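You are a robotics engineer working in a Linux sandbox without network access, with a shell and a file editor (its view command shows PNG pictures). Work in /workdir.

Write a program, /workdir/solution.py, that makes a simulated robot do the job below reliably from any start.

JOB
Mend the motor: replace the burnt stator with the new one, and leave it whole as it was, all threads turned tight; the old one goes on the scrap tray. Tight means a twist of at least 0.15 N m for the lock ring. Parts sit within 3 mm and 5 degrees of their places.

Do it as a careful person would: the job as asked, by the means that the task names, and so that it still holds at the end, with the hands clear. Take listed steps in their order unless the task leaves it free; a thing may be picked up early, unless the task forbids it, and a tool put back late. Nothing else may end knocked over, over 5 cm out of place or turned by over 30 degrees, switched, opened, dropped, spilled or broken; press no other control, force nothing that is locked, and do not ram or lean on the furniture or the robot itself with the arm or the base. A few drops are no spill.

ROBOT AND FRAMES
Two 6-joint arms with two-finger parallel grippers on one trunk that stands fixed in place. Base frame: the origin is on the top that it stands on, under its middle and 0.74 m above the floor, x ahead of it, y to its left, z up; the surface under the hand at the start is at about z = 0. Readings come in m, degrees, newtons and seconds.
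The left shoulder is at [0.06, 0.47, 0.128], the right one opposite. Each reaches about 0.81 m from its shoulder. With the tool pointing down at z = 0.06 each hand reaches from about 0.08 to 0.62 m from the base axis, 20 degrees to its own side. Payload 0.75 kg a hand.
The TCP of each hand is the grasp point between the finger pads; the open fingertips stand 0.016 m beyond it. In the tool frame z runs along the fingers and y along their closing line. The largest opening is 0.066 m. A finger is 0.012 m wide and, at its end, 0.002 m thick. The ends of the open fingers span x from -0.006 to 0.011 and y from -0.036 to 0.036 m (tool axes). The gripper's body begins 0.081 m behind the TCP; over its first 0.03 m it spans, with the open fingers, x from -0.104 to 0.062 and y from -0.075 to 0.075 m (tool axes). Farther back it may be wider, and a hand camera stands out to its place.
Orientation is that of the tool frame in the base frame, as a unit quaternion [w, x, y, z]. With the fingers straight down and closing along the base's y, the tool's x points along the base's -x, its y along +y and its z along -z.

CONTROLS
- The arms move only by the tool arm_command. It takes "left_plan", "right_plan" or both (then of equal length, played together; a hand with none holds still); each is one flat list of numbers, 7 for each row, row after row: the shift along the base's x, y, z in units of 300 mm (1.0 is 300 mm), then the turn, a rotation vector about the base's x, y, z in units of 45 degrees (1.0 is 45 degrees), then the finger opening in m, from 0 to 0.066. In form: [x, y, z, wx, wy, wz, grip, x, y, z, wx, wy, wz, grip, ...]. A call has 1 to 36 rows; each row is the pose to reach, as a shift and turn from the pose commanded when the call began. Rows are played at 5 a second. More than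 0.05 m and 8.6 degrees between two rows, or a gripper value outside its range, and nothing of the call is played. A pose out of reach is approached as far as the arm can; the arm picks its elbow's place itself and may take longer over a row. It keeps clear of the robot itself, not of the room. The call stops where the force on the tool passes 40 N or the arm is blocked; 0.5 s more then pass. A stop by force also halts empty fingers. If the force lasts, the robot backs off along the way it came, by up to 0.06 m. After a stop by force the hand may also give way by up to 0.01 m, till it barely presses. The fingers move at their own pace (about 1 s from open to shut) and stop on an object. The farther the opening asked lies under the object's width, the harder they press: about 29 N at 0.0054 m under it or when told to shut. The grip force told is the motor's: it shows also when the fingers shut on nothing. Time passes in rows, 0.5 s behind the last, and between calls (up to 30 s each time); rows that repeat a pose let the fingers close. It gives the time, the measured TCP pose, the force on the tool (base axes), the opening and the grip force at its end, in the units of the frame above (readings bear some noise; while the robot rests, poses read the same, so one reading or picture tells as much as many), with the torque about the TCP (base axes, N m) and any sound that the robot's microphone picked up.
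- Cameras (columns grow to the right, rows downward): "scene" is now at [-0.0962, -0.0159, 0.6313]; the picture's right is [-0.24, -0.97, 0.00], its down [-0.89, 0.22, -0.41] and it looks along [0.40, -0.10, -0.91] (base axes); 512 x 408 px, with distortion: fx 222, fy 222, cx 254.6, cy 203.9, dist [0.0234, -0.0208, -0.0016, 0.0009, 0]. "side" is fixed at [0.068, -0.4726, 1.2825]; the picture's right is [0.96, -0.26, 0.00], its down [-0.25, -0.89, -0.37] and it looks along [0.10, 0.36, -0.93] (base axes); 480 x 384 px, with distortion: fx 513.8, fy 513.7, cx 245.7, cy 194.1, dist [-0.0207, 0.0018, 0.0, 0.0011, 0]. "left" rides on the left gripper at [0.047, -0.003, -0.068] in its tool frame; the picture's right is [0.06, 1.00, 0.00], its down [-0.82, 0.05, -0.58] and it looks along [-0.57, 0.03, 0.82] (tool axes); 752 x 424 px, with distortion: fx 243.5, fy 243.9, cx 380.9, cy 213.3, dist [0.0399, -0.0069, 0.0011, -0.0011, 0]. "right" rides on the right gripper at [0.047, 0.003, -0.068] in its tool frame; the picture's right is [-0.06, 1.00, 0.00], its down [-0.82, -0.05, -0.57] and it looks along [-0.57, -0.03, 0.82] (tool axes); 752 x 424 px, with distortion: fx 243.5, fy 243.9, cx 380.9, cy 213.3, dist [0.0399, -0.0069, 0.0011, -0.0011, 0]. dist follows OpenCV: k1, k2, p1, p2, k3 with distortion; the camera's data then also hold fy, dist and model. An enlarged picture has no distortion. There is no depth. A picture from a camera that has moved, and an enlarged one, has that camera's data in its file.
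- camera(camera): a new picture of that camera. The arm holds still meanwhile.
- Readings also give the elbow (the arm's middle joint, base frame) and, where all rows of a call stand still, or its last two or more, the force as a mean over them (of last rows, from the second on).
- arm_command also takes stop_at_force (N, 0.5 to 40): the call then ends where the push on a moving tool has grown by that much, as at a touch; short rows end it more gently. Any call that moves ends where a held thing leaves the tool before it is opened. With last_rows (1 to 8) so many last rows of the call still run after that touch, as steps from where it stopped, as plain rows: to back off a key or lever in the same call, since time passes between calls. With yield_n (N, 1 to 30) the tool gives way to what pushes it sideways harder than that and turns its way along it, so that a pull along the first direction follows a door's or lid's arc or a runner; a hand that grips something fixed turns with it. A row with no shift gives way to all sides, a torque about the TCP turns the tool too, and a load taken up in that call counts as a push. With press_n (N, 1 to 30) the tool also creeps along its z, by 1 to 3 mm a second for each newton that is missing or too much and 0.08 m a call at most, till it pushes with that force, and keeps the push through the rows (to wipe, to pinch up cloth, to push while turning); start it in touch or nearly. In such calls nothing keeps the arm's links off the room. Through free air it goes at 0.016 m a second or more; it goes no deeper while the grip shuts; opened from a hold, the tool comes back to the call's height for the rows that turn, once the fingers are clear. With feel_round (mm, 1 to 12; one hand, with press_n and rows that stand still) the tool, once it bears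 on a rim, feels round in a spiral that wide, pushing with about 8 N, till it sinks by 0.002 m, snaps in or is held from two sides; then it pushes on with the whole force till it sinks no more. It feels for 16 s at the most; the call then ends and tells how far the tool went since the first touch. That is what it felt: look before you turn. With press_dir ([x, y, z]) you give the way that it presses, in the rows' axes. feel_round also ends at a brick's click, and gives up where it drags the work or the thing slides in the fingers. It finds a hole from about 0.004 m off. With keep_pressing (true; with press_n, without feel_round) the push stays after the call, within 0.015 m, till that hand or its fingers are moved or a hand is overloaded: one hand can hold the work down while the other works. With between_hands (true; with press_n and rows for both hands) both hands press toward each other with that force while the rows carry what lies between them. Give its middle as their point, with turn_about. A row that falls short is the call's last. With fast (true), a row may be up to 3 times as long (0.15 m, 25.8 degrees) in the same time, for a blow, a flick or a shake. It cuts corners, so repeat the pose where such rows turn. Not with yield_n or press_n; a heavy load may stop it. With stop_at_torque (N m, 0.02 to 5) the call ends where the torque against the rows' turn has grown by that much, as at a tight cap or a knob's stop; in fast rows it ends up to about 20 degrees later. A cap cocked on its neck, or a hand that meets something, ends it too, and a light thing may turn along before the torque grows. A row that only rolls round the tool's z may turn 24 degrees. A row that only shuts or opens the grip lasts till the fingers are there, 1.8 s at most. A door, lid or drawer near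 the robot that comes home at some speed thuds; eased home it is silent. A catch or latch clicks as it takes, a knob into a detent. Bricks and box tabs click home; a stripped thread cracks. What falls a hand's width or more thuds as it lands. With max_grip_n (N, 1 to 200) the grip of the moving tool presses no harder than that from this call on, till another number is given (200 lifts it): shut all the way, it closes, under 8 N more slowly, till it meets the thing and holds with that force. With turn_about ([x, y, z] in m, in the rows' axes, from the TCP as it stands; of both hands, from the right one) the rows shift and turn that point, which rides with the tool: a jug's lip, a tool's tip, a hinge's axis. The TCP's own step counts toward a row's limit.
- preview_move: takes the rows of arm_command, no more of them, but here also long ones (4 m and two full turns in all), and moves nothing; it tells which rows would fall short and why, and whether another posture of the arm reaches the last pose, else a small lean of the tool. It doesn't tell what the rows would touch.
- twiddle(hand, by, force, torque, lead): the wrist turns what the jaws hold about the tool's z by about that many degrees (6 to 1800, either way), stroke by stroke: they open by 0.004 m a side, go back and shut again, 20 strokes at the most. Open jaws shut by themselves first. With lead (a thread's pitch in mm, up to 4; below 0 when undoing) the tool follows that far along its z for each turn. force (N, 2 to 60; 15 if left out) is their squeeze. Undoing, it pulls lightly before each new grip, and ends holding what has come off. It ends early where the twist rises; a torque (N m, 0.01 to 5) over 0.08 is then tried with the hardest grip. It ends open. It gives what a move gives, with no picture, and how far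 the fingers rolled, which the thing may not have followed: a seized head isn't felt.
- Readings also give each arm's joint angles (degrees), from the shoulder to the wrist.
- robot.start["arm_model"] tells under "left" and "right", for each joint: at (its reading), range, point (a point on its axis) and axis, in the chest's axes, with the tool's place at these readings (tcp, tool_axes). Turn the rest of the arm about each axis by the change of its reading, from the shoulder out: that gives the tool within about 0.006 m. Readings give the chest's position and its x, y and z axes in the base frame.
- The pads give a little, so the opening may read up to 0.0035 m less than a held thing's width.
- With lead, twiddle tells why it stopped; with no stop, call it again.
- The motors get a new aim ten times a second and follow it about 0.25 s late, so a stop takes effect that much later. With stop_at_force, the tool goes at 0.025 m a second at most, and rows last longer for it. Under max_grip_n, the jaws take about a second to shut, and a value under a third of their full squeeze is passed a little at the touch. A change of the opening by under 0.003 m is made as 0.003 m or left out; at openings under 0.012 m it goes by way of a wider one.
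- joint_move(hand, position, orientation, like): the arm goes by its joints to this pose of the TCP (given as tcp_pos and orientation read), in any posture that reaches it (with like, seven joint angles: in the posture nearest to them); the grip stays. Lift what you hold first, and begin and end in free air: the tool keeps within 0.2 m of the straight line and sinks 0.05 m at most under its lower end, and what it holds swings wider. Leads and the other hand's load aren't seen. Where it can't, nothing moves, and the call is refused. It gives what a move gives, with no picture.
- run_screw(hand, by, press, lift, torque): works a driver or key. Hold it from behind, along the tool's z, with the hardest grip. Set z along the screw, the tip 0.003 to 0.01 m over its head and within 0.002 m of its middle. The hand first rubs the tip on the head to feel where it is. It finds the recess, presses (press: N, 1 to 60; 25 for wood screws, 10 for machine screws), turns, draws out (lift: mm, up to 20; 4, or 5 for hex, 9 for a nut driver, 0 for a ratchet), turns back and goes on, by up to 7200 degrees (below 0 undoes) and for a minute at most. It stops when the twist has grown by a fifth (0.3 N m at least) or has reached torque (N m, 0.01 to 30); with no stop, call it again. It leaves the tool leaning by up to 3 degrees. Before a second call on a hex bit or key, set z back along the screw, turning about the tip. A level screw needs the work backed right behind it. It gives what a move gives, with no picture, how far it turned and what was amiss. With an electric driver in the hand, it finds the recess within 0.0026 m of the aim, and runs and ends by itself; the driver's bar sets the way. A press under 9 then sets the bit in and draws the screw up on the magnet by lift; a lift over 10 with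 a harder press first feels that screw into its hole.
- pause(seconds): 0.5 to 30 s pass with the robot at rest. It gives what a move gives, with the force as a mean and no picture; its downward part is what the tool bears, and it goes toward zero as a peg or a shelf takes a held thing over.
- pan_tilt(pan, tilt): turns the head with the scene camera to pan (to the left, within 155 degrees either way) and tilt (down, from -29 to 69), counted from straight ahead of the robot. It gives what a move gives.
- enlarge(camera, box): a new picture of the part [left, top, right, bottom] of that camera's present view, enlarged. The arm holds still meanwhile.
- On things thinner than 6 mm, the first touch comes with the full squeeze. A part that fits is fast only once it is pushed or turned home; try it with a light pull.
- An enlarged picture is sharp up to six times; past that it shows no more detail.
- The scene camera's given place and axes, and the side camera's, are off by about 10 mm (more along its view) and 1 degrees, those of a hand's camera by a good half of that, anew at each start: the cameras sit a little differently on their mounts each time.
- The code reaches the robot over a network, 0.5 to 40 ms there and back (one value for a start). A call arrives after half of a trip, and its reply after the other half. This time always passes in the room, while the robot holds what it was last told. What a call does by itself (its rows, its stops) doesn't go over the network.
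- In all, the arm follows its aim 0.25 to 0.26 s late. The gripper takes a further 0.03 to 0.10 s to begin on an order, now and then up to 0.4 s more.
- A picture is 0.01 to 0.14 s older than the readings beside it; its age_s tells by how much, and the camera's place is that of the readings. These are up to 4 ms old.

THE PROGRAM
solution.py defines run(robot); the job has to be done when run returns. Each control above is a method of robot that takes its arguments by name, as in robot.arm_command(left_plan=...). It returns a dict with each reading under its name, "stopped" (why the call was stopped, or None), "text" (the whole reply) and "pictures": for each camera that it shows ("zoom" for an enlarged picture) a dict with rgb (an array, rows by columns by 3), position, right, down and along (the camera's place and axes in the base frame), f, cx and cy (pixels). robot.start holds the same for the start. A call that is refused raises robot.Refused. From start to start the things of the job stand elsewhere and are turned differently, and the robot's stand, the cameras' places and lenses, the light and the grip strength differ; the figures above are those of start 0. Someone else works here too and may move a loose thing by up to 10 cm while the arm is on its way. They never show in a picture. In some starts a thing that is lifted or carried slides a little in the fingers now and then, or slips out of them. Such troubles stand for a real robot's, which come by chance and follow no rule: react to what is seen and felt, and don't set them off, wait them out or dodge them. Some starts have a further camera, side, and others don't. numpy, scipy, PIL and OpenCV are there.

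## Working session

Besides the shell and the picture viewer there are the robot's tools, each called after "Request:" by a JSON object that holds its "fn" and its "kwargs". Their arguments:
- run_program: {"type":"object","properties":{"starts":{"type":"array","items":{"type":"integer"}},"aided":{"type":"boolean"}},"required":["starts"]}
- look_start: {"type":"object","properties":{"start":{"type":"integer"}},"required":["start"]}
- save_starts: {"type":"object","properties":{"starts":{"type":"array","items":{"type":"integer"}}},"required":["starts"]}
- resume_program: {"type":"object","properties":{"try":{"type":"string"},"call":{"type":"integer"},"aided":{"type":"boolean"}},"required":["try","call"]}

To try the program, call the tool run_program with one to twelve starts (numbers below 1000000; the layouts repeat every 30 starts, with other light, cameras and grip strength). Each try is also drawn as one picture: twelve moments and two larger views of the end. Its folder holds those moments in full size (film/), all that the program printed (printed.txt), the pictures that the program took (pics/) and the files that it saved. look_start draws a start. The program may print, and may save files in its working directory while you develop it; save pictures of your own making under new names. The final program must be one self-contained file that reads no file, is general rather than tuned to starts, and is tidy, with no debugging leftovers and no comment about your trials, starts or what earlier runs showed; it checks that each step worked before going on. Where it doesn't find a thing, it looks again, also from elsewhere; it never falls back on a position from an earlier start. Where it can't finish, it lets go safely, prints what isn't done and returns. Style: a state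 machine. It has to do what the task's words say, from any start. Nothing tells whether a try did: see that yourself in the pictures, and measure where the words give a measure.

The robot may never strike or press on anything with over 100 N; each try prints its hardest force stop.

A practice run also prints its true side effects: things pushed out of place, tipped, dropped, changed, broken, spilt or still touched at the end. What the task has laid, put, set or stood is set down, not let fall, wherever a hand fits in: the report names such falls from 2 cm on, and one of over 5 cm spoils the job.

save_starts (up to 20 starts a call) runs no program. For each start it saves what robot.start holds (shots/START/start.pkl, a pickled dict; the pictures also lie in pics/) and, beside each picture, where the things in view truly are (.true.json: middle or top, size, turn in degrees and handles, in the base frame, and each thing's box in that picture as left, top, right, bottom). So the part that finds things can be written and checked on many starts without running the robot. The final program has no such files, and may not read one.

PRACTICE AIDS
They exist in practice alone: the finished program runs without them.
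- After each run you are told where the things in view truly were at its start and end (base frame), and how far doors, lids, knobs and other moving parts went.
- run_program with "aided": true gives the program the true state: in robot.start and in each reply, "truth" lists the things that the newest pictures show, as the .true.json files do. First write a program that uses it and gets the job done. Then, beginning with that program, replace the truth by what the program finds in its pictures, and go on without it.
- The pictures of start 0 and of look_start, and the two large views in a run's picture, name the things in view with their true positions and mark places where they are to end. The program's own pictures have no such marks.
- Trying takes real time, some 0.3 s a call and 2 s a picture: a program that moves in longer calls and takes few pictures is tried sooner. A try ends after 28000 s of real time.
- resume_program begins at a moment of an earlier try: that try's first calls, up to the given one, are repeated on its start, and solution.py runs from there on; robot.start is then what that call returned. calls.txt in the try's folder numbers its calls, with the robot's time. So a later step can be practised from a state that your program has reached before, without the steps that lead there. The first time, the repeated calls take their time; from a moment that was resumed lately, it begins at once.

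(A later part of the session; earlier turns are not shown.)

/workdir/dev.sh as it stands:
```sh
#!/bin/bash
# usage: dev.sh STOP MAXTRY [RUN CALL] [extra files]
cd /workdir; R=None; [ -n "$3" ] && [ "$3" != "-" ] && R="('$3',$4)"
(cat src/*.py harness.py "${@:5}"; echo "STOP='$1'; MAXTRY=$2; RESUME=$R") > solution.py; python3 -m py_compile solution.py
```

```bash
cd /workdir && cat src/a_geom.py src/e_kin.py src/f_arm.py src/h_room.py src/i_sight.py
```

```text
import enum

import cv2
import numpy as np
from scipy import ndimage
from scipy.spatial.transform import Rotation

MM = 0.001
EX, EY, EZ = np.eye(3)


# ---------------------------------------------------------------- geometry

def rot(vector):
    return Rotation.from_rotvec(vector).as_matrix()


def rotvec(matrix):
    return Rotation.from_matrix(matrix[:3, :3]).as_rotvec()


def frame(rotation=None, origin=(0, 0, 0)):
    T = np.eye(4)
    if rotation is not None:
        T[:3, :3] = rotation
    T[:3, 3] = origin
    return T


def shift(x, y, z):
    return frame(None, (x, y, z))


def turn(axis, degrees):
    return frame(rot(np.asarray(axis, float) * np.radians(degrees)))


def inv(T):
    return frame(T[:3, :3].T, -T[:3, :3].T @ T[:3, 3])


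def apply(T, points):
    return np.asarray(points, float) @ T[:3, :3].T + T[:3, 3]


def unit(v):
    return v / (np.linalg.norm(v, axis=-1, keepdims=True) + 1e-12)


def heading(v):
    return np.degrees(np.arctan2(v[1], v[0]))


def toward(degrees):
    return np.array([np.cos(np.radians(degrees)), np.sin(np.radians(degrees)), 0.0])


def wrap(degrees, period=360.0):
    return (degrees + period / 2) % period - period / 2


def lean(T):
    """Angle between a frame's z axis and the vertical, in degrees."""
    return np.degrees(np.arccos(np.clip(T[2, 2], -1, 1)))


# ---------------------------------------------------------------- an arm's kinematics

WRIST = np.array([0.0, 0.0, -0.2])


class Chain:
    """The six turning joints of an arm, in the base frame; angles in radians."""

    JOINTS = [0, 1, 3, 4, 5, 6]

    def __init__(self, model, chest):
        def rows(key):
            return np.array(model[key], float)[self.JOINTS]

        self.home, self.range = np.radians(rows("at")), np.radians(rows("range"))
        self.points, self.axes = apply(chest, rows("point")), unit(rows("axis")) @ chest[:3, :3].T
        u, _, vt = np.linalg.svd(np.array(model["tool_axes"], float).T)
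        self.tool = chest @ frame(u @ vt, model["tcp"])
        self.shoulder = self.points[1]

    def forward(self, joints):
        """The tool's pose, and its shift and turn for a unit turn of each joint."""
        T, points, axes = np.eye(4), np.zeros((6, 3)), np.zeros((6, 3))
        for i, R in enumerate(rot(self.axes * (joints - self.home)[:, None])):
            points[i], axes[i] = apply(T, self.points[i]), T[:3, :3] @ self.axes[i]
            T = T @ frame(R, self.points[i] - R @ self.points[i])
        T = T @ self.tool
        return T, np.vstack([np.cross(axes, T[:3, 3] - points).T, axes.T])

    def pose(self, joints):
        return self.forward(joints)[0]

    def solve(self, target, joints):
        """Joint angles near the given ones for a pose, and by how far (m) they miss it."""
        joints, scale = np.array(joints, float), np.array([1, 1, 1, 0.2, 0.2, 0.2])
        for _ in range(60):
            T, J = self.forward(joints)
            miss = difference(target, T) * scale
            if np.linalg.norm(miss) < 1e-6:
                break
            J = J * scale[:, None]
            step = np.linalg.solve(J.T @ J + (1e-6 + 0.02 * miss @ miss) * np.eye(6), J.T @ miss)
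            joints = np.clip(joints + step / max(1, np.abs(step).max() / 0.4), *self.range.T)
        return joints, float(np.linalg.norm(miss))


def difference(a, b):
    """Shift and turn, in the base frame's axes, that take pose b to pose a."""
    return np.concatenate([a[:3, 3] - b[:3, 3], rotvec(a[:3, :3] @ b[:3, :3].T)])



# ---------------------------------------------------------------- an arm with its hand and camera

OPEN = 0.066
DOWN = frame(np.diag([-1.0, 1.0, -1.0]))
SLACK = np.radians([0.27, 0.47, 0.37, 0.13, 0.09, 0.16])    # how far a joint's aim leads before it moves


class Trouble(Exception):
    """A step didn't work; the message tells what was seen or felt."""


class Eye:
    """A camera of the robot."""

    def __init__(self, robot, name):
        self.robot, self.name = robot, name

    def look(self):
        return View(self.robot.camera(camera=self.name)["pictures"][self.name])

    def closer(self, view, points):
        """The picture and, if it shows more, an enlargement round some points of the camera's frame."""
        pixels, size = view.project(points), np.array([view.width, view.height], float)
        low, high = np.clip([pixels.min(0), pixels.max(0)], 0, size)
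        share = max((1.1 * (high - low) / size).max(), 1 / 6)
        if share > 0.7:
            return [view]
        corner = np.clip((low + high - share * size) / 2, 0, (1 - share) * size)
        box = [int(round(pixel)) for pixel in (*corner, *(corner + share * size))]
        return [view, View(self.robot.enlarge(camera=self.name, box=box)["pictures"]["zoom"])]

    def cover(self):
        return Stencil()


class Head(Eye):
    def __init__(self, robot):
        super().__init__(robot, "scene")
        self.told, self.error = np.eye(4), np.eye(4)

    def look(self):
        view = super().look()
        self.told = view.pose
        return view

    def camera(self):
        return self.told @ self.error


def hand_pose(place, yaw, tilt=0.0):
    """Fingertips' middle at a place, the camera looking toward yaw, the fingers leaning that way by tilt."""
    return shift(*place) @ turn(EZ, yaw) @ turn(EY, -tilt) @ DOWN @ shift(*-TIP)


def yaw_of(tool):
    return heading(tool[:3, 1]) - 90


def raised(T, height):
    return shift(0, 0, height) @ T


class Arm(Eye):
    """Keeps an estimate of where the hand truly is, and moves it through the joints' friction."""

    def __init__(self, robot, name):
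        super().__init__(robot, name)
        start = robot.start
        self.chain = Chain(start["arm_model"][name], frame(np.array(start["chest axes"]).T, start["chest position"]))
        self.offsets, self.bias, self.anchored = np.zeros(6), np.eye(4), False
        self.held, self.hold, self.snapped = None, np.eye(4), False
        self.read(start)
        self.aim, self.before, self.slack, self.grip = self.joints, self.joints, np.zeros(6), OPEN
        self.tool_in_camera = inv(View(start["pictures"][name]).pose) @ self.chain.pose(self.joints)

    def call(self, control, **arguments):
        try:
            return self.read(getattr(self.robot, control)(**arguments))
        except self.robot.Refused as refusal:
            raise Trouble(f"{control} was refused: {refusal}") from refusal

    def read(self, reply):
        w, x, y, z = reply[self.name + "_orientation"]
        told = frame(Rotation.from_quat([x, y, z, w]).as_matrix(), reply[self.name + "_tcp_pos"])
        joints = np.radians(reply[self.name + "_joint angles"])[Chain.JOINTS]
        T, J = self.chain.forward(joints)
        weight = np.array([5, 5, 5, 0.5, 0.5, 0.5])
        self.joints = joints + np.linalg.lstsq(np.vstack([J * weight[:, None], np.eye(6)]),
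                                               np.r_[difference(told, T) * weight, np.zeros(6)], rcond=None)[0]
        self.opening = reply[self.name + "_grip_width"]
        self.force = np.array(reply[self.name + "_ft_force"])
        self.torque = np.array(reply[self.name + "_torque"])
        self.snapped |= any(sound in str(reply.get("heard")) for sound in ("snap", "click"))
        self.carry()
        return reply

    def carry(self):
        if self.held:
            self.held.pose = self.pose() @ self.hold

    def pose(self, joints=None):
        return self.bias @ self.chain.pose((self.joints if joints is None else joints) + self.offsets)

    def tip(self):
        return apply(self.pose(), TIP)

    def camera(self):
        return self.pose() @ inv(self.tool_in_camera)

    def bearing(self, tool):
        return heading(apply(tool, WRIST) - self.chain.shoulder)

    def roll(self, tool):
        """The hand's yaw, counted from the way that the arm points."""
        return wrap(yaw_of(tool) - self.bearing(tool))

    def reach(self, tool):
        """How far (m) a pose is within the arm's reach; below zero if it is beyond."""
        wrist = apply(inv(self.bias) @ tool, WRIST) - self.chain.shoulder
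        flat, swing = np.hypot(*wrist[:2]), heading(wrist) - np.degrees(self.offsets[0]) * self.chain.axes[0, 2]
        return min(0.585 - np.linalg.norm(wrist), flat - 0.22, flat * np.radians(77 - abs(swing)),
                   0.002 * (168 - abs(self.roll(tool))))

    def anchor(self, true_pose):
        """Takes a measured pose of the tool as the truth, and explains what it can by offsets of the joints."""
        spread = np.radians([1.0, 1.0, 1.0, 2.0, 2.0, 4.0])
        noise = np.r_[0.008, 0.008, 0.003, np.radians([0.2, 0.2, 1.0])]
        for _ in range(3):
            T, J = self.chain.forward(self.joints + self.offsets)
            A = np.vstack([J / noise[:, None], np.diag(1 / spread)])
            self.offsets = self.offsets + np.linalg.lstsq(
                A, np.r_[difference(true_pose, T) / noise, -self.offsets / spread], rcond=None)[0]
        self.bias, self.anchored = true_pose @ inv(self.chain.pose(self.joints + self.offsets)), True
        self.carry()

    def solve(self, poses):
        """Joint angles for poses that follow one another."""
        way = [self.joints + self.offsets]
        for pose in poses:
            way.append(self.chain.solve(inv(self.bias) @ pose, way[-1])[0])
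        return [joints - self.offsets for joints in way[1:]]

    def between(self, start, end, shares):
        """Poses on the way from one to another, with the wrist rolling the way round that its range allows."""
        yaws = [self.bearing(T) + self.roll(T) for T in (start, end)]
        leans = [rotvec(turn(EZ, -yaw) @ T @ inv(DOWN)) for yaw, T in zip(yaws, (start, end))]
        return [shift(*((1 - s) * start[:3, 3] + s * end[:3, 3])) @ turn(EZ, (1 - s) * yaws[0] + s * yaws[1])
                @ frame(rot((1 - s) * leans[0] + s * leans[1])) @ DOWN for s in shares]

    def line(self, start, end, step=0.03):
        angle = abs(self.roll(end) - self.roll(start)) + abs(self.bearing(end) - self.bearing(start))
        angle = max(angle, np.degrees(np.linalg.norm(difference(end, start)[3:])))
        count = int(np.ceil(max(np.linalg.norm(end[:3, 3] - start[:3, 3]) / step, angle / 7, 1e-3)))
        return self.between(start, end, np.arange(1, count + 1) / count)

    def play(self, way, onward=False, expect=None, **options):
        """Sends joint angles as rows, each led by what is left of the joint's dead band. Returns why it stopped.

        The rows start from where the joints are, or onward from where they were last sent, as in contact.
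        """
        if not onward:
            stuck = np.clip(1 - np.sign(self.slack) * (self.joints - self.before) / np.radians(0.15), 0, 1)
            self.slack = np.clip(self.slack + stuck * (self.aim - self.joints), -SLACK, SLACK)
            self.aim = self.before = self.joints
        origin, lead, rows = self.chain.pose(self.aim), np.zeros(6), []
        for joints in way:
            step = joints - self.aim
            wanted = np.clip(step / np.radians(0.06), -1, 1) * SLACK
            taken = np.where((wanted - self.slack) * step > 0, wanted - self.slack, 0) * (abs(step) > np.radians(0.02))
            self.aim, self.slack, lead = joints, self.slack + taken, lead + taken
            move = difference(self.chain.pose(joints + lead), origin)
            rows += [*(move[:3] / 0.3), *(np.degrees(move[3:]) / 45), self.grip]
        reply = self.call("arm_command", **{self.name + "_plan": [float(x) for x in rows]}, **options)
        stop = reply["stopped"] or next((key for key in reply if "out of reach" in key), None)
        if stop:
            self.aim, self.slack = self.joints, np.zeros(6)
            if not (expect and expect in stop):
                raise Trouble(f"the {self.name} arm was stopped: {stop}")
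        return stop

    def follow(self, poses, onward=False, **options):
        """Goes through poses and comes to rest; any stop is trouble."""
        way = self.solve(poses)
        way += way[-1:]
        for rows in np.array_split(way, int(np.ceil(len(way) / 30))):
            if self.play(rows, onward, **options):
                return True
            onward = True
        return False

    def move(self, target, step=0.03, **options):
        self.follow(self.line(self.pose(), target, step), **options)

    def miss(self, target, point=TIP):
        now = self.pose()
        return np.r_[apply(target, point) - apply(now, point), difference(target, now)[3:]]

    def jacobian(self, point):
        T, J = self.chain.forward(self.joints + self.offsets)
        J[:3] += np.cross(J[3:].T, T[:3, :3] @ point).T
        return J

    def settle(self, target, point=TIP, within=0.0007, degrees=0.8, height=0.0012, tries=6):
        """Brings a point that rides with the tool to its target; the wrist trims what the big joints can't."""
        weight = 1 / np.r_[within, within, height, [np.radians(degrees)] * 3]
        for _ in range(tries):
            miss = self.miss(target, point) * weight
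            if max(np.linalg.norm(part) for part in np.split(miss, [2, 3])) < 1:
                return True
            J = self.jacobian(point)
            A, choices = J * weight[:, None], []
            for still in range(8):
                free = np.array([not still & 1, not still & 2, not still & 4, True, True, True])
                step = np.zeros(6)
                step[free] = np.linalg.solve(A[:, free].T @ A[:, free] + 2e3 * np.eye(free.sum()), A[:, free].T @ miss)
                choices.append((np.sum((A @ step - miss) ** 2) + 0.25 * free.sum(), step))
            step = min(choices, key=lambda choice: choice[0])[1]
            size = max(np.linalg.norm(J[:3] @ step) / 0.025, np.linalg.norm(J[3:] @ step) / np.radians(5), 1)
            self.play([self.joints + step / size] * 3)
        return False

    def steer(self, target, point, drop):
        """One short step: the arm sinks by drop while the wrist brings a point over its target."""
        step = self.solve([raised(self.pose(), -drop)])[0] - self.joints
        weight = 1 / np.r_[0.0003, 0.0003, np.radians(1)]
        A = self.jacobian(point)[[0, 1, 5], 3:] * weight[:, None]
        step[3:] += 0.7 * np.linalg.solve(A.T @ A + 2e3 * np.eye(3), A.T @ (self.miss(target, point)[[0, 1, 5]] * weight))
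        self.play([self.joints + step] * 2)

    def relax(self):
        """Takes back what the arm was sent beyond where it has got to, so that it stops pushing."""
        self.play([(self.aim + self.joints) / 2] + [self.joints] * 2, onward=True)

    def set_grip(self, opening, **options):
        self.grip = opening
        self.play([self.aim] * 2, onward=True, **options)

    def feel(self, way, force, distance):
        """Goes up (way 1) or down (-1) in short steps till it is held back by a force or hears a snap. Tells if so."""
        start, free, was, self.snapped = self.pose(), None, self.tip()[2], False
        for step in range(1, int(distance / 0.002) + 1):
< truncated lines 360-429 >
...urn(EZ, heading(T[:3, 0]))


def grasp(part, pose, side, tilt):
    """The tool's pose for taking a part that stands at a pose."""
    return pose @ hand_pose(part.grip * EZ, side, tilt)


def hold_of(part, side, tilt):
    """The pose, in the tool's frame, of a part that is taken so."""
    return inv(grasp(part, np.eye(4), side, tilt))


class Room:
    """Where things are believed to be, and the choices of grasps, places and ways that follow from it."""

    def __init__(self, shoulders):
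        self.stand, self.scrap, self.spares, self.leaflet = Stand(), ScrapTray(), SparesTray(), Leaflet()
        self.guard, self.rotor, self.ring, self.old, self.new = Guard(), Rotor(), Ring(), OldStator(), NewStator()
        self.parts = [self.guard, self.rotor, self.ring, self.old, self.new]
        self.bases = np.array([(x, y, 0.1, 0, 0.17) for x, y, _ in shoulders])
        self.table = np.zeros((0, 3))       # the outline of the free table

    def things(self, *without):
        return [thing for thing in [self.stand, self.scrap, self.spares, self.leaflet, *self.parts]
                if thing.pose is not None and thing not in without]

    def groups(self, *without, robot=True):
        return [placed(thing.bulk, thing.pose) for thing in self.things(*without)] + [TRUNK, self.bases] * robot

    def obstacles(self, *without, robot=True):
        return np.concatenate([np.zeros((0, 5))] + self.groups(*without, robot=robot))

    def seat(self, part, turns=0):
        return self.stand.pose @ shift(0, 0, part.seat) @ turn(EZ, part.home_yaw + turns * part.repeat)

    def on_stand(self, part):
        if part.pose is None:
            return False
        off = part.place - self.stand.place
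        return np.hypot(*off[:2]) < 0.006 and part.seat - 0.008 < off[2] < part.entry - 0.002

    def move_stand(self, pose):
        """Notes a new pose of the stand, and of all that is on it."""
        for part in list(filter(self.on_stand, self.parts)):
            part.pose = pose @ inv(self.stand.pose) @ part.pose
        self.stand.pose = pose

    def strain(self, arm, part, tool, groups):
        """How awkward it is to work on a part with the tool at a pose: little reach, little room, much roll."""
        hand = placed(hand_bulk(part.width + 0.014), tool)
        reach = min(arm.reach(tool), arm.reach(raised(tool, part.lift)))
        room = [clearance(hand, nearby(solids, tool[:3, 3], 0.2)) for solids in groups]
        return (np.exp(-np.maximum([reach] + room, -0.1) / 0.01).sum() + 0.03 * (arm.roll(tool) / 90) ** 2
                + 0.001 * lean(tool @ DOWN))

    def best_seat(self, arm, part, hold):
        """The strain of the best turn at which to mount a part that is held so, and the part's pose then."""
        groups = self.groups(self.stand, *self.parts)
        seats = [self.seat(part, turns) for turns in range(360 // part.repeat)]
        return best((self.strain(arm, part, seat @ inv(hold), groups) + 0.02 * (turns > 0), seat)
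                    for turns, seat in enumerate(seats))

    def best_drop(self, arm, part, hold):
        """The strain of the best turn at which to lay a part that is held so on the scrap tray, and its pose then."""
        groups = self.groups(part)
        poses = [shift(*self.scrap.place + self.scrap.floor * EZ) @ turn(EZ, yaw) for yaw in range(0, 360, 15)]
        return best((self.strain(arm, part, pose @ inv(hold), groups), pose) for pose in poses)

    def best_grasp(self, arm, part, then=None):
        """The strain, side and tilt of the best way to take a part where it is; then: what is to be done with it."""
        groups = self.groups(part)
        if self.on_stand(part):
            groups = self.groups(self.stand, *filter(self.on_stand, self.parts))
        choices = [(self.strain(arm, part, grasp(part, part.pose, side, tilt), groups), side, tilt)
                   for tilt in part.tilts for side in part.sides]
        if then:
            choices = [(cost + then(arm, part, hold_of(part, side, tilt))[0], side, tilt) for cost, side, tilt in choices]
        return best(choices)

    def best_arm(self, arms, part, then=None):
        """The arm that takes a part with more ease and then does something with it, or else puts it by."""
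        def strain(arm):
            cost, side, tilt = self.best_grasp(arm, part, then)
            return cost if then else cost + self.parking(arm, part, hold_of(part, side, tilt))[0]

        return min(arms, key=strain)

    def reserved(self, *without):
        """The room that a hand will need over the trays and over the parts that are put by."""
        spots = [(self.scrap.place, 0.01)] + [(part.place, part.grip) for part in self.parts
                                              if part not in without and not self.on_stand(part)]
        return np.array([solid for (x, y, _), height in spots
                         for solid in ((x, y, 0.045, 0, 0.3), (x, y, 0.105, height + 0.09, 0.3))])

    def parking(self, arm, part, hold):
        """The strain of putting by a part that is held so at the roomiest place on the table, and its pose then."""
        solids, kept, hand = self.obstacles(part), self.reserved(part), hand_bulk(part.width + 0.014)
        footprint = max(np.hypot(x, y) + radius for x, y, radius, low, _ in part.bulk if low == 0)
        side, choices = yaw_of(inv(hold)), []
        for way in -np.sign(arm.chain.shoulder[1]) * np.arange(-24, 76, 3):
            for radius in np.arange(0.24, 0.52, 0.02):
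                place = arm.chain.shoulder * (1, 1, 0) + radius * toward(way)
                near = nearby(solids, place, 0.2)
                edge = cv2.pointPolygonTest(self.table[:, :2].astype(np.float32), place[:2].tolist(), True) - footprint
                if min(edge, clearance(placed(part.bulk[:1], shift(*place)), near)) < 0:
                    continue
                rolls = []
                for roll in (0, -30, 30, -60, 60, -90, 90):
                    pose = shift(*place) @ turn(EZ, way + roll - side)
                    tool = pose @ inv(hold)
                    room = min(edge, clearance(placed(part.bulk, pose), np.concatenate([near, kept])),
                               clearance(placed(hand, tool), near),
                               arm.reach(tool) + 0.015, arm.reach(raised(tool, 0.05)) + 0.015)
                    if room > 0.002:
                        rolls.append((2 * np.exp(-room / 0.015) + 0.0005 * abs(roll)
                                      + 0.2 * np.linalg.norm(place - self.stand.place), pose))
                choices += sorted(rolls, key=lambda choice: choice[0])[:1]
        distinct, start = [], raised(part.pose, 0.02) @ inv(hold)
        for cost, pose in sorted(choices, key=lambda choice: choice[0]):
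            if len(distinct) < 8 and all(np.linalg.norm((pose - other)[:3, 3]) > 0.05 for _, other in distinct):
                distinct.append((cost + self.way(arm, start, raised(pose, MARGIN) @ inv(hold), part, hold)[0], pose))
        return best(distinct + [(np.inf, None)])

    def way(self, arm, start, goal, part, hold):
        """The strain and the poses of a way for the hand, and a part that it may hold, over and round everything."""
        foot, hand = arm.chain.shoulder * (1, 1, 0), hand_bulk(part.width if part else OPEN)
        solids = np.concatenate([self.obstacles(part, robot=False), self.bases, TABLE])
        shares = np.linspace(0, 1, len(arm.line(start, goal, 0.02)) + 1)
        (first, way0), (last, way1) = ((np.hypot(*(T[:3, 3] - foot)[:2]), heading(T[:3, 3] - foot)) for T in (start, goal))
        routes = [((0, 1), (first, last), (way0, way1))]
        if len(shares) > 8:
            routes += [((0, 0.25, 0.75, 1), (first, radius, radius, last),
                        (way0, way0 + cut * (way1 - way0), way1 - cut * (way1 - way0), way1))
                       for radius in np.arange(0.25, 0.47, 0.03) for cut in (0, 0.25)]
        plans, straight = [], arm.between(start, goal, shares)
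        for knots, radii, ways in routes:
            poses = [frame(T[:3, :3], foot + radius * toward(way) + T[2, 3] * EZ)
                     for T, radius, way in zip(straight, np.interp(shares, knots, radii), np.interp(shares, knots, ways))]
            heights, crowding = [], 0.0
            for T in poses:
                movers = np.concatenate([placed(hand, T)] + ([placed(part.bulk, T @ hold)] if part else []))
                heights.append(T[2, 3] + rise(movers, nearby(solids, T[:3, 3], 0.22)))
                crowding = max(crowding, 0.02 - clearance(movers, TRUNK))
            heights = ndimage.maximum_filter1d(heights, 3)
            heights = np.minimum(np.maximum.accumulate(heights), np.maximum.accumulate(heights[::-1])[::-1])
            poses = [raised(T, height - T[2, 3]) for T, height in zip(poses, heights)]
            short = max(0.0, 0.005 - min(arm.reach(T) for T in poses))
            plans.append((heights.max() + heights.mean() + 0.2 * np.abs(np.diff(radii)).sum() + 30 * (short + crowding), poses))
        return best(plans)


# ---------------------------------------------------------------- keeping the room up to date from pictures

GOOD = 0.55     # the share of a model's edges that has to agree with a picture


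class Lost(Trouble):
    def __init__(self, thing):
        super().__init__(f"the {thing.name} isn't seen where it was expected")
        self.thing = thing


class Sight:
    def __init__(self, room):
        self.room = room

    def hidden(self, eye, thing):
        return hidden_by([other for other in self.room.things(thing) if other.solids], eye.camera(), eye.cover())

    def note(self, eye, views, thing, fit):
        """Takes a fit as a thing's pose."""
        room, pose = self.room, upright(eye.camera() @ fit.pose)
        pose[2, 3] *= thing in room.parts
        if thing is room.stand:
            room.move_stand(pose)
        thing.pose = pose
        if thing in room.parts:
            if room.on_stand(thing):
                thing.pose[:2, 3] = room.stand.place[:2]
            self.note_turn(eye, views, thing)

    def note_turn(self, eye, views, part):
        """Takes a part's turn from its pattern, as the sharpest picture that holds all of it shows it."""
        if part.pattern:
            T, hidden = inv(eye.camera()) @ part.pose, self.hidden(eye, part)
            rim = apply(T, circle(part.pattern[0][-1], part.pattern[1], "").points)
            view = views[-1] if views[-1].inside(views[-1].project(rim)).mean() > 0.8 else views[0]
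            part.pose = part.pose @ turn(EZ, pattern_turn(view, part, T, hidden) or 0)

    def search(self, eye, view, thing, centre, span, tries=4):
        """Looks for a thing within span of a place, first where nothing else is known. Gives its fit, or None."""
        camera, hidden = eye.camera(), self.hidden(eye, thing)
        places = sweep(view, camera, thing, centre, span, hidden)[:25]
        taken = behind(camera[:3, 3], places + thing.mark[2] * EZ, self.room.obstacles(thing, robot=False))
        slack = [0.02, 0.02, 0.01 if isinstance(eye, Arm) or thing.period else 0.003, 1.5, 1.5, 10]
        for place in places[np.argsort(taken, kind="stable")][:tries]:
            views = eye.closer(view, apply(inv(camera), place + thing.detail))
            fit = align(views, camera, thing, place, slack, hidden)
            if fit.share() > GOOD:
                self.note(eye, views, thing, fit)
                return fit
        return None

    def locate(self, arm, part, views=None):
        """Measures the pose of a part that is about where it is believed to be. Tells whether it is there."""
        camera, hidden = arm.camera(), self.hidden(arm, part)
        guess, slack = inv(camera) @ part.pose, [0.01, 0.01, 0.005, 1, 1, 5]
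        views = views or arm.closer(arm.look(), apply(guess, part.detail))
        fit = refine(views, part.model, guess, slack, [20, 12, 8, 5, 4], hidden)
        if fit.share() < GOOD + 0.15:
            fit = max(fit, align(views, camera, part, part.place, slack, hidden), key=Fit.share)
        if fit.share() > GOOD:
            self.note(arm, views, part, fit)
        return fit.share() > GOOD

    def fingers(self, arm):
        """Fits the fingers in the hand's camera, which tells how that sits on the hand."""
        views = arm.closer(arm.look(), apply(arm.tool_in_camera, finger_edges(arm.opening).points))
        return find_fingers(views, arm.tool_in_camera, arm.opening)

    def stand(self, arm, detail=None):
        """Measures the hand's pose against the stand, and the held part's in the hand. Gives the pictures."""
        stand, view = self.room.stand, arm.look()
        if arm.held:
            self.hold(arm, [view])
        hidden, guess, slack = self.hidden(arm, stand), inv(arm.camera()) @ stand.pose, [0.005] * 3 + [1.0] * 3
        fit = refine([view], stand.model, guess, slack, [30, 20, 12, 8, 5], hidden)
        if fit.share() < GOOD + 0.15:
            tries = [best_shift(view, stand.model, shift(*(scale * guess[:3, 3])) @ turn(unit(guess[:3, 3]), roll)
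                                @ frame(guess[:3, :3]), 0.2, hidden) for roll in (-5, 0, 5) for scale in (0.92, 1, 1.08)]
            other = max((refine([view], stand.model, pose, [0.03] * 3 + [5] * 3, [40, 25, 15, 8, 5], hidden, guess)
                         for pose, _ in sorted(tries, key=lambda t: -t[1])[:3]), key=Fit.share)
            fit = other if other.share() > fit.share() + 0.1 else fit
        if fit.share() < GOOD:
            raise Lost(stand)
        views = [view] if detail is None else arm.closer(view, apply(fit.pose @ inv(stand.pose), detail))
        fit = refine(views, stand.model, fit.pose, slack, [8, 5, 4], hidden)
        if arm.held:
            self.hold(arm, views)
        if arm.anchored and np.linalg.norm((fit.pose - guess)[:3, 3]) > 0.015:
            self.note(arm, views, stand, fit)
        arm.anchor(stand.pose @ inv(fit.pose) @ arm.tool_in_camera)
        return views

    def hold(self, arm, views=None):
        """Measures how the held part sits in the fingers, where it may have slid or turned."""
        part, guess, cover = arm.held, arm.tool_in_camera @ arm.hold, arm.cover()
        views = views or arm.closer(arm.look(), apply(guess, part.detail))
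        fit = refine(views, part.model, guess, [0.002] * 3 + [2] * 3, [20, 12, 8, 5, 4], cover)
        if fit.share() < GOOD + 0.15:
            for swing in (0, -5, 5, -10, 10, -20, 20):
                swung = arm.tool_in_camera @ shift(*TIP) @ turn(EY, swing) @ shift(*-TIP) @ arm.hold
                start = best_shift(views[0], part.model, swung, 0.08, cover)[0]
                other = refine(views, part.model, start, [0.005] * 3 + [3, 3, 8], [30, 20, 12, 8, 5, 4], cover, swung)
                fit = other if other.share() > fit.share() + 0.03 else fit
        if fit.share() > GOOD - 0.1:
            arm.hold = inv(arm.tool_in_camera) @ fit.pose
            arm.carry()
```

```bash
cd /workdir && cat src/g_things.py src/d_fingers.py; tail -c 3500 runs/031_start1/log.txt
```

```text
# ---------------------------------------------------------------- the things, each in its own frame with z up

TUBE_TOP = 0.0873
CORNERS = 0.0723 * np.array([(1, 1), (-1, 1), (-1, -1), (1, -1)])


def cuboid(half, low, high):
    return np.array([(x, y, z) for x in (-half, half) for y in (-half, half) for z in (low, high)])


def square(eye, half, low, high, colour, name):
    """The silhouette of a flat square box."""
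    edges = Edges()
    for k in range(4):
        out, across = toward(90 * k), 0.87 * half * toward(90 * k + 90)
        side_shows = eye @ out > half + 0.1 * eye[2] * (low > 0)
        middle = half * out + EZ * (low if side_shows else high)
        edges += line(middle - across, middle + across, EZ if side_shows else -out, colour, 20, name)
    return edges


class Thing:
    """Something to be found in pictures and kept clear of."""

    name = ""
    period = 0              # degrees of turn after which its edges look the same; 0 if it is round
    mark = ("", 0.0, 0.0)   # colour, radius and height of the patch that it is searched by
    vivid = 0.06            # by how much that patch stands out, at the least
    detail = ()             # points round what is worth enlarging
    solids = ()             # what hides other things from a camera
    wires = ()              # lines of points, each with its radius, that do so too
    bulk = ()               # upright cylinders (x, y, radius, low, high) that the hands keep clear of

    def __init__(self):
        self.pose = None

    @property
    def place(self):
        return self.pose[:3, 3]

    @property
    def yaw(self):
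        return 0.0 if self.pose is None else heading(self.pose[:3, 0])

    def edges(self, eye):
        raise NotImplementedError

    def model(self, eye):
        edges = self.edges(eye)
        return edges[~behind(eye, edges.points, self.solids)]


class Stand(Thing):
    name, period, mark, detail = "thrust stand", 90, ("blue", 0.086, 0.01), cuboid(0.11, 0, 0.06)
    solids = [(0, 0, 0.0235, 0.052, 0.054), (0, 0, 0.015, 0.055, 0.059), (0, 0, 0.0055, 0.059, 0.085)]
    bulk = [(0, 0, 0.092, 0, 0.016), (0, 0, 0.065, 0, 0.05), (0, 0, 0.025, 0, 0.06), (0, 0, 0.007, 0, TUBE_TOP),
            *[(x, y, 0.02, 0, 0.025) for x, y in CORNERS]]

    def edges(self, eye):
        edges = square(eye, 0.086, 0.0035, 0.0115, "blue", "plate")
        for corner in CORNERS:
            edges += outline(eye, 0.008, 0.013, 0.0242, "yellow", 24, corner, "socket")
        edges += outline(eye, 0.0248, 0.051, 0.055, "-blue", 48, name="flange")
        return edges + circle(0.0029, 0.0863, "dark", 16, name="hole")


class ScrapTray(Thing):
    name, period, mark, detail = "scrap tray", 90, ("red", 0.06, 0.014), cuboid(0.09, 0, 0.03)
    vivid, floor = 0.5, 0.004
    bulk = [(0, 0, 0.055, 0, floor)] + [(*(0.058 * toward(side) + along * toward(side + 90))[:2], 0.007, 0, 0.028)
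                                        for side in range(0, 360, 90) for along in np.arange(-0.058, 0.05, 0.0145)]

    def edges(self, eye):
        return square(eye, 0.06, 0.0, 0.028, "red", "rim")


class SparesTray(Thing):
    name, floor = "spares tray", 0.004
    bulk = [(0, 0, 0.055, 0, floor)] + [(*0.063 * toward(way)[:2], 0.013, 0, 0.013) for way in range(0, 360, 20)]


class Leaflet(Thing):
    """A stiff sheet that leans back from its origin, the middle of its foot."""

    name, half_width, length, up = "leaflet", 0.21, 0.297, np.array([0.454, 0.0, 0.891])
    bulk = [(depth, y, 0.02, 0, min(0.27, 0.02 + 2 * depth))
            for y in np.linspace(-0.21, 0.21, 17) for depth in np.arange(0.005, 0.19, 0.02)]

    @classmethod
    def border(cls, beyond):
        """Points on a line that runs at some distance round the sheet."""
        half, shares = (cls.half_width + beyond) * EY, np.linspace(0, 1, 20)[:, None]
        foot, top = -beyond * (EX if beyond > 0 else cls.up), (cls.length + beyond) * cls.up
        corners = [foot - half, foot + half, top + half, top - half]
        return np.concatenate([a + shares * (b - a) for a, b in zip(corners, np.roll(corners, 1, 0))])


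class Part(Thing):
    """A part of the motor. Its origin is the middle of its underside."""

    seat = 0.0              # height of its origin on the stand
    entry = TUBE_TOP        # the height from which down the stand guides it
    lift = 0.045            # how far it has to be raised from its seat to be taken away
    push = 6.0              # the most force that it needs to go home (N)
    snaps = False           # whether it is heard going home
    grip, width = 0.0, 0.0  # height of the fingertips on it, and its width there
    sides = range(0, 360, 15)       # the hand's yaws from which it is taken
    tilts = (0, 10, 15, 20)
    repeat = 15             # degrees of turn after which it fits the stand as before
    pattern = None          # radii and height of the orange pattern that tells its turn

    def __init__(self):
        super().__init__()
        self.home_yaw = 0.0

    @property
    def top(self):
        return max(solid[4] for solid in self.bulk)


class Guard(Part):
    name, period, mark = "wire guard", 90, ("yellow", 0.012, 0.137)
    seat, entry, lift, push, snaps = 0.012, 0.0242, 0.125, 33.0, True
    grip, width, sides, repeat = 0.128, 0.024, (45, 135, 225, 315), 90
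    detail = np.concatenate([cuboid(0.012, 0.125, 0.146), *[cuboid(0.01, -0.02, 0.03) + (x, y, 0) for x, y in CORNERS]])
    solids = [(0, 0, 0.016, 0.12, 0.124), (0, 0, 0.011, 0.126, 0.144)]
    hoops = ((0.1021, 0.0769), (0.1021, 0.0989), (0.07, 0.121), (0.04, 0.121))
    wires = ([([radius * toward(way) + z * EZ for way in range(0, 361, 15)], 0.0013) for radius, z in hoops]
             + [([radius * toward(way) + z * EZ for radius, z in ((0, 0.121), (0.08, 0.121), (0.102, 0.099))], 0.0013)
                for way in range(0, 360, 45)]
             + [([(x, y, 0), (x, y, 0.077)], 0.0025) for x, y in CORNERS])
    bulk = [(0, 0, 0.104, 0.075, 0.123), (0, 0, 0.016, 0.119, 0.146), *[(x, y, 0.003, 0, 0.1) for x, y in CORNERS]]

    def edges(self, eye):
        edges = outline(eye, 0.012, 0.1248, 0.1453, "yellow", 48, name="knob", bevel=0.001)
        for radius, z in self.hoops:
            edges += wire(circle(radius, z, "wire", 48, name="cage"), 0.0013)
        for k in range(8):
            out, across = toward(45 * k), toward(45 * k + 90)
            edges += wire(line(0.02 * out + 0.121 * EZ, 0.08 * out + 0.121 * EZ, across, "wire", 10, "cage"), 0.0013)
            if k % 2:
                edges += wire(line(0.1022 * out + 0.006 * EZ, 0.1022 * out + 0.07 * EZ, across, "wire", 20, "leg"),
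                              0.0025)
        return edges


class Rotor(Part):
    name, mark, detail = "rotor", ("teal", 0.0188, 0.018), cuboid(0.025, -0.005, 0.055)
    seat, push, snaps = 0.06, 33.0, True
    grip, width, sides, tilts, repeat = 0.0445, 0.018, (90, 270), (0, -8, 8), 180
    pattern = (np.linspace(0.025, 0.08, 12), 0.039)
    solids = [(0, 0, 0.0175, 0.001, 0.028), (0, 0, 0.008, 0.03, 0.052),
              ((-0.087, -0.009, 0.036), (0.087, 0.009, 0.042))]
    bulk = [(0, 0, 0.019, 0, 0.044), (0, 0, 0.01, 0, 0.054),
            *[(x, 0, 0.011, 0.034, 0.044) for x in np.arange(-0.08, 0.081, 0.016)]]

    def edges(self, eye):
        return (outline(eye, 0.0188, 0.0, 0.0292, "teal", 64, name="bell", bevel=0.001)
                + outline(eye, 0.009, 0.043, 0.0534, "any", 32, name="nut", bevel=0.001))


class Ring(Part):
    name, mark, detail = "lock ring", ("yellow", 0.012, 0.006), cuboid(0.02, -0.005, 0.015)
    seat, lift, push = 0.0772, 0.03, 4.0
    grip, width, tilts = 0.002, 0.024, (0,)
    thread_start, pitch = 0.0801, 0.001
    solids = [(0, 0, 0.0108, 0.0005, 0.008)]
    bulk = [(0, 0, 0.012, 0, 0.009)]

    def edges(self, eye):
        return (outline(eye, 0.0119, 0.0, 0.0088, "yellow", 56, name="rim")
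                + circle(0.0061, 0.0088, "any", 24, name="bore"))


class NewStator(Part):
    name, mark, detail = "new stator", ("coil", 0.0153, 0.01), cuboid(0.024, -0.005, 0.02)
    seat = 0.0622
    grip, width, repeat = 0.005, 0.0305, 30
    pattern = (np.linspace(0.0095, 0.013, 5), 0.0135)
    solids = [(0, 0, 0.0135, 0.002, 0.0125)]
    bulk = [(0, 0, 0.016, 0, 0.015)]

    def edges(self, eye):
        return (outline(eye, 0.0153, 0.0017, 0.0133, "green", 72, name="teeth")
                + circle(0.00835, 0.015, "green", 36, name="hub") + circle(0.0063, 0.015, "any", 24, name="bore"))


class OldStator(NewStator):
    name, mark, pattern = "burnt stator", ("dark", 0.0153, 0.008), None

    def edges(self, eye):
        return outline(eye, 0.0153, 0.0017, 0.0133, "dark", 72, name="teeth")


# ---------------------------------------------------------------- finding things in pictures

def hidden_by(things, camera, stencil):
    """A test of which points (camera frame) lie behind these things, or in the stencil."""
    for thing in things:
        for points, radius in thing.wires:
            stencil.stroke(apply(inv(camera) @ thing.pose, points), radius)

    def hidden(points):
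        flat = points.reshape(-1, 3)
        out = stencil(flat)
        for thing in things:
            T = inv(thing.pose) @ camera
            out |= behind(T[:3, 3], apply(T, flat), thing.solids)
        return out.reshape(points.shape[:-1])

    return hidden


def sweep(view, camera, thing, centre, span, covered=None):
    """Places on the level of centre, within span of it, where a picture shows the thing's colour patch; best first."""
    colour, radius, height = thing.mark
    image = np.maximum(view.map(colour), np.median(view.map(colour)))
    step = np.clip(radius / 3, 0.004, 0.012)
    grid = np.stack(np.meshgrid(*[np.arange(-s, s + 1e-6, step) for s in span], [height], indexing="ij"), -1)[:, :, 0]
    means = []
    for spots in (circle(0.45 * radius, 0, "", 7) + circle(0.8 * radius, 0, "", 13), circle(1.65 * radius, 0, "", 16)):
        points = apply(inv(camera), (centre + grid)[:, :, None] + spots.points)
        pixels = view.project(points)
        valid = view.inside(pixels) & (points[..., 2] > 0.02) & (True if covered is None else ~covered(points))
        means.append(((view.sample(image, pixels) * valid).sum(2) / np.maximum(valid.sum(2), 1), valid.mean(2)))
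    score = (means[0][0] - means[1][0]) * np.minimum(1, 2 * np.minimum(means[0][1], means[1][1])) ** 2
    peaks = (score == ndimage.maximum_filter(score, int(2 * radius / step) + 1)) & (score > thing.vivid)
    return (centre + grid[peaks] - height * EZ)[np.argsort(-score[peaks])]


def align(views, camera, thing, place, slack, covered=None):
    """The best fit of a thing that stands upright near a place; of turns that look the same, the one nearest its own."""
    yaws = thing.yaw + (np.arange(-thing.period / 2, thing.period / 2, 9) if thing.period else np.zeros(1))
    distance = np.linalg.norm(place - camera[:3, 3])
    reach = 1000 * np.clip(0.3 * thing.mark[1], 0.005, 0.009) / distance
    tries = []
    for yaw in yaws:
        guess = inv(camera) @ shift(*place) @ turn(EZ, yaw)
        for scale in (0.94, 1.0, 1.06):
            scaled = shift(*((scale - 1) * apply(guess, thing.mark[2] * EZ))) @ guess
            pose, score = best_shift(views[-1], thing.model, scaled, 0.7 * thing.mark[1] / distance, covered)
            rough = refine(views[-1:], thing.model, pose, slack, [reach, reach / 2], covered, guess)
            tries.append((rough.share() + score, rough.pose, guess))
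    return max((refine(views, thing.model, pose, slack, [reach, reach / 2, reach / 4, 4], covered, guess)
                for _, pose, guess in sorted(tries, key=lambda t: -t[0])[:3]), key=Fit.share)


def pattern_turn(view, part, T, covered=None):
    """By how many degrees a part's orange pattern is turned from its x axis; None if it can't be made out."""
    (radii, height), period = part.pattern, part.repeat
    points = apply(T, [circle(radius, height, "", 360).points for radius in radii])
    pixels = view.project(points)
    valid = view.inside(pixels) & (True if covered is None else ~covered(points))
    orange = np.clip(view.sample(view.map("orange"), pixels), 0, 0.5) * valid
    folded = orange.reshape(-1, period).sum(0) / np.maximum(valid.reshape(-1, period).sum(0), len(radii) / 2)
    if folded.max() - folded.min() < 0.04:
        return None
    weight = np.maximum(folded - (0.65 * folded.max() + 0.35 * folded.min()), 0)
    return np.angle((weight * np.exp(2j * np.pi * (np.arange(period) + 0.5) / period)).sum()) * period / (2 * np.pi)


def survey_maps(view, camera, known):
    """Which pixels show marks or edges, not plain surface, and which show the known solids."""
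    colours = cv2.GaussianBlur(view.rgb, (0, 0), 1.0)
    contrast = cv2.morphologyEx(colours, cv2.MORPH_GRADIENT, np.ones((3, 3), np.uint8)).max(2)
    busy = (contrast / (colours.mean(2) + 25) > 0.075).astype(np.float32)
    masked = np.zeros_like(busy)
    for x, y, radius, low, high in known:
        rims = np.concatenate([circle(radius + 0.02, z, "", 16, (x, y)).points for z in (low, high + 0.005)])
        cv2.fillConvexPoly(masked, cv2.convexHull(view.project(apply(inv(camera), rims)).astype(np.int32)), 1)
    return busy * (1 - masked), masked


def table_outline(view, camera, known):
    """Where the plain table ends, along rays that fan out from under the camera."""
    ways = np.array([toward(way) for way in range(-80, 81)])
    points = camera[:3, 3] * (1, 1, 0) + ways[:, None] * np.arange(0.25, 0.95, 0.004)[:, None]
    met = view.sample(survey_maps(view, camera, known)[0], view.project(apply(inv(camera), points))) > 0.5
    met[:, -1] = True
    return points[np.arange(len(ways)), ndimage.median_filter(met.argmax(1), 5)]


def find_leaflet(view, camera, known):
    """The pose at which the leaflet's sheet best covers a printed area with plain surroundings, and how well."""
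    busy, masked = survey_maps(view, camera, known)
    printed = cv2.morphologyEx(busy, cv2.MORPH_CLOSE, cv2.getStructuringElement(cv2.MORPH_ELLIPSE, (21, 21)))
    printed = cv2.GaussianBlur(cv2.morphologyEx(printed, cv2.MORPH_OPEN, np.ones((7, 7), np.uint8)), (0, 0), 2)
    places = np.stack(np.meshgrid(np.arange(0.25, 0.65, 0.01), np.arange(-0.3, 0.3, 0.01), [0]), -1).reshape(-1, 1, 3)
    best = (0.0, None)
    for yaw in range(-24, 25, 3):
        means = []
        for beyond in (-0.02, 0.02):
            pixels = view.project(apply(inv(camera), places + apply(turn(EZ, yaw), Leaflet.border(beyond))))
            shows = (1 - view.sample(masked, pixels)) * view.inside(pixels)
            means.append((view.sample(printed, pixels) * shows).sum(1) / (shows.sum(1) + 3))
        score = means[0] - means[1]
        if score.max() > best[0]:
            best = (score.max(), shift(*places[score.argmax(), 0]) @ turn(EZ, yaw))
    return best

# ---------------------------------------------------------------- the fingers (tool frame)

TIP = np.array([0.0025, 0.0, 0.016])
FINGER_BACK = np.array([0.171, 0.403, -0.899])
FINGER_FAR = np.array([-0.337, 0.093, -0.937])


def finger_corners(opening, side):
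    flip = np.array([1, side, 1])
    inner = TIP + (0.005, side * opening / 2, 0)
    return inner + (0, side * 0.0016, 0), inner, inner - 0.01 * EX, FINGER_BACK * flip, FINGER_FAR * flip


def finger_edges(opening):
    edges = Edges()
    for side in (-1, 1):
        outer, inner, far, back, down = finger_corners(opening, side)
        edges += line(outer + 0.001 * back, outer + 0.016 * back, -side * EY, "dark", 14, "finger")
        edges += line(inner, far, side * EY, "dark", 14, "finger")
        edges += line(far + 0.001 * down, far + 0.03 * down, side * EY, "dark", 14, "finger")
    return edges


def finger_cover(tool_in_camera, opening):
    stencil = Stencil()
    for side in (-1, 1):
        outer, inner, far, back, down = finger_corners(opening - 0.0008, side)
        outer, inner, bulge = outer + 0.0005 * EZ, inner + 0.0005 * EZ, outer + 0.036 * back + 0.002 * EX
        stencil.fill(apply(tool_in_camera, [inner, outer, bulge, bulge + side * 0.2 * EY,
                                            far + 0.08 * down + side * 0.3 * EY, far + 0.08 * down, far]))
    return stencil


def find_fingers(views, guess, opening):
    """The tool's frame in its camera's frame."""
    def model(eye):
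        return finger_edges(opening)

    tries = [best_shift(views[0], model, shift(0, 0, depth * MM) @ guess, 0.2) for depth in range(-21, 22, 7)]
    fits = [refine(views, model, pose, [0.02] * 3 + [0.4] * 3, [25, 12, 6, 4], prior=guess)
            for pose, _ in sorted(tries, key=lambda t: -t[1])[:3]]
    return max(fits, key=Fit.share)

== GUARD_ON call 618 t=None real 0s cpu 1s
  [621] fly: miss [ -3.7   3.6 -10.2] l tip=[373.7 466.6 260.2] roll=-0 lean=[-1.3 -0.4] F=[ 7.3 -0.6  2.8] w=0.0316
  [623] fly: miss [0.1 0.1 2.1] r tip=[ 500.4 -421.9  178.4] roll=-1 lean=[ -0.2 -19.7] F=[7.8 0.1 1.6] w=0.0659
  [625] search: right True 0.86/33 wire guard [ 504.1 -414.6    3. ] yaw -128.2 moved [3.6 7.2 0.5]
  [629] locate: True 0.84/1 wire guard [ 504.6 -414.9    3.1] yaw -128.3 moved [ 0.5 -0.3  0. ]
  [635] grip: tilt 20 hold [-0.8 -0.1 -0.8] r tip=[ 504.1 -414.9  130. ] roll=-0 lean=[ -0.1 -19.9] F=[ 4.7 -0.9  0.4] w=0.0231 part=[ 504.6 -414.9    3.1] lean 0.0 yaw -128.3
  [638] fly: miss [-5.9 -3.1 -3.1] r tip=[243.1  -5.1 267. ] roll=34 lean=[  1.4 -20.7] F=[-4.6 -8.4 -7.3] w=0.0231 part=[239.6  -3.2 140.2] lean 1.7 yaw -38.0
  [639] hold: 0.47 [ 1.6 -0.  -1.2] [ 0.  -0.2 -0. ] r tip=[243.1  -5.1 267. ] roll=34 lean=[  1.4 -20.7] F=[-4.6 -8.4 -7.3] w=0.0231 part=[239.9  -5.1 140.7] lean 1.8 yaw -37.9
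  [640] hold: 0.84 [-0.1  0.1 -0.1] [-0. -0.  0.] r tip=[243.1  -5.1 267. ] roll=34 lean=[  1.4 -20.7] F=[-4.6 -8.4 -7.3] w=0.0231 part=[239.8  -5.1 140.8] lean 1.8 yaw -37.9
  [640] stand: 0.98/11 corr [-0.2 -0.9 -0.7] [-0.   0.2 -0.2] thrust stand [237.3  -7.7   0. ] yaw -38.1
  [644] hold: 0.83 [ 0.   0.4 -0. ] [-0.1  0.   0.1] r tip=[234.8  -9.8 159.8] roll=32 lean=[  0.1 -19.9] F=[1.6 2.8 0.6] w=0.0231 part=[234.1 -10.2  33.3] lean 0.7 yaw -37.8
  [644] stand: 0.91/4 corr [-0.5 -0.9  0.2] [0.4 0.1 0.2] thrust stand [237.3  -7.7   0. ] yaw -38.1
  [649] hold: 0.84 [ 0.   0.3 -0. ] [-0.1  0.   0.1] r tip=[236.9  -7.4 157.3] roll=32 lean=[ -0.6 -19.9] F=[-1.2 -4.6 -2.7] w=0.0231 part=[237.7  -7.8  30.9] lean 0.6 yaw -38.1
  [649] stand: 0.91/4 corr [0.5 1.  0.3] [-0.3  0.  -0. ] thrust stand [237.3  -7.7   0. ] yaw -38.1
  [656] enter: True (-0.7,0.6,5.3)0 (-0.0,0.0,4.1)1 (-0.1,0.2,1.6)1 (-0.1,-0.3,-0.7)1 (-0.2,-0.6,-2.3)1 (0.1,-0.1,-3.7)0 (0.2,-0.1,-5.9)0
      [667] heard: snap 'snap'
  [667] feel: True 15.8:1 14.2:0 13.9:4 13.6:7 13.3:10 13.3:11 13.3:10 13.0:13 13.1:14 13.0:16 12.8:16
  [670] release: r tip=[237.4  -5.3 139.3] roll=32 lean=[ -0.9 -20.9] F=[-2.8 -3.9 -6.1] w=0.0232 part=[238.5  -3.5  12.9] lean 1.6 yaw -38.3
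  [672] stand: 0.94/2 corr [-0.4 -0.6 -0.7] [ 0.2 -0.1  0.1] thrust stand [237.3  -7.7   0. ] yaw -38.1
  [672] locate: True 0.88/1 wire guard [237.3  -7.7  11.5] yaw -38.2 moved [ 0.   0.  -1.4]
== WITHDRAW call 672 t=801.1 real 49s cpu 3s
  [674] fly: miss [ -2.7  -3.1 -10. ] r tip=[ 373.  -466.7  260. ] roll=-1 lean=[-1.2 -0.3] F=[6.3 1.2 2.9] w=0.0382
!== END call 674 t=808.0 real 52s cpu 3s
  believed thrust stand [237.3  -7.7   0. ] yaw -38.1
  believed scrap tray [ 283.8 -251.5    0. ] yaw 10.0
  believed spares tray [293.1 238.6   0. ] yaw 0.0
  believed leaflet [420. 110.   0.] yaw -9.0
  believed wire guard [237.3  -7.7  11.5] yaw -38.2
  believed rotor [237.3  -7.7  60.4] yaw 50.4
  believed lock ring [237.3  -7.7  77.1] yaw -170.3
  believed burnt stator [ 283.4 -250.6    7.2] yaw -60.1
  believed new stator [237.3  -7.7  62.8] yaw -38.8
```

```bash
cd /workdir && sed -n 228,262p src/f_arm.py; sed -n 1,60p src/h_room.py; ./dev.sh END 3
```

```text
        A = self.jacobian(point)[[0, 1, 5], 3:] * weight[:, None]
        step[3:] += 0.7 * np.linalg.solve(A.T @ A + 2e3 * np.eye(3), A.T @ (self.miss(target, point)[[0, 1, 5]] * weight))
        self.play([self.joints + step] * 2)

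    def relax(self):
        """Takes back what the arm was sent beyond where it has got to, so that it stops pushing."""
        self.play([(self.aim + self.joints) / 2] + [self.joints] * 2, onward=True)

    def set_grip(self, opening, **options):
        self.grip = opening
        self.play([self.aim] * 2, onward=True, **options)

    def feel(self, way, force, distance):
        """Goes up (way 1) or down (-1) in short steps till it is held back by a force or hears a snap. Tells if so."""
        start, free, was, self.snapped = self.pose(), None, self.tip()[2], False
        for step in range(1, int(distance / 0.002) + 1):
            self.play(self.solve([raised(start, 0.002 * way * step)]), onward=step > 1)
            against, height = -way * self.force[2], self.tip()[2]
            behind_aim = way * (self.pose(self.aim) - self.pose())[2, 3]
            if self.snapped or against > 35:
                return True
            if free is None or way * (height - was) > 0.0012:
                free = against if free is None else min(against, free + 1.0)
            elif against - free > force or behind_aim > 0.003 + force / 700:
                return True
            was = height
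        return False

    def holds(self, part):
        return part.width - 0.004 < self.opening < part.width + 0.002

    def cover(self):
        return finger_cover(self.tool_in_camera, self.opening)


# ---------------------------------------------------------------- room to move; solids are rows (x, y, radius, low, high)

MARGIN = 0.03
TRUNK = np.array([(0.0, 0.0, 0.055, 0.0, 0.02), (0.0, 0.0, 0.04, 0.0, 0.7)])
TABLE = np.array([(0.0, 0.0, 2.0, -0.1, 0.0)])


def placed(bulk, T):
    solids = np.array(bulk, float)
    foot = apply(T, solids[:, [0, 1, 3]])
    return np.c_[foot[:, :2], solids[:, 2], foot[:, 2], foot[:, 2] + solids[:, 4] - solids[:, 3]]


def hand_bulk(opening):
    """The fingers, the body and the camera, in the tool's frame."""
    fingers = [(x, side * (opening / 2 + 0.001 + min(0.45 * back, 0.025)), TIP[2] - back)
               for back in (0, 0.012, 0.025, 0.04, 0.06, 0.08) for side in (-1, 1)
               for x in (0.006 + 0.19 * back, -0.001 - 0.36 * back)]
    body = [(x, y, -0.081) for x in np.linspace(-0.104, 0.062, 7) for y in np.linspace(-0.075, 0.075, 7)]
    camera = [(x, y, -0.055) for x in (0.03, 0.07) for y in (-0.022, 0.022)]
    return np.array([(x, y, 0.002, z, z + 0.05) for x, y, z in fingers + body + camera])


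def gaps(movers, solids):
    """For each mover and solid: the gap sideways, and how far the mover is above and below the solid."""
    a, b = movers[:, None], solids[None]
    return (np.hypot(a[..., 0] - b[..., 0], a[..., 1] - b[..., 1]) - a[..., 2] - b[..., 2],
            a[..., 3] - b[..., 4], b[..., 3] - a[..., 4])


def clearance(movers, solids):
    return float(np.max(gaps(movers, solids), 0).min(initial=1.0))


def rise(movers, solids):
    """By how much movers have to be raised to pass over the solids."""
    beside, above, _ = gaps(movers, solids)
    return float(np.where(beside < MARGIN, MARGIN - above, 0).max(initial=0.0))


def nearby(solids, place, distance):
    return solids[np.hypot(*(solids[:, :2] - place[:2]).T) - solids[:, 2] < distance]


def best(choices):
    """Of tuples that begin with a cost, the cheapest."""
    return min(choices, key=lambda choice: choice[0])


def upright(T):
    return shift(*T[:3, 3]) @ turn(EZ, heading(T[:3, 0]))


def grasp(part, pose, side, tilt):
    """The tool's pose for taking a part that stands at a pose."""
    return pose @ hand_pose(part.grip * EZ, side, tilt)
```

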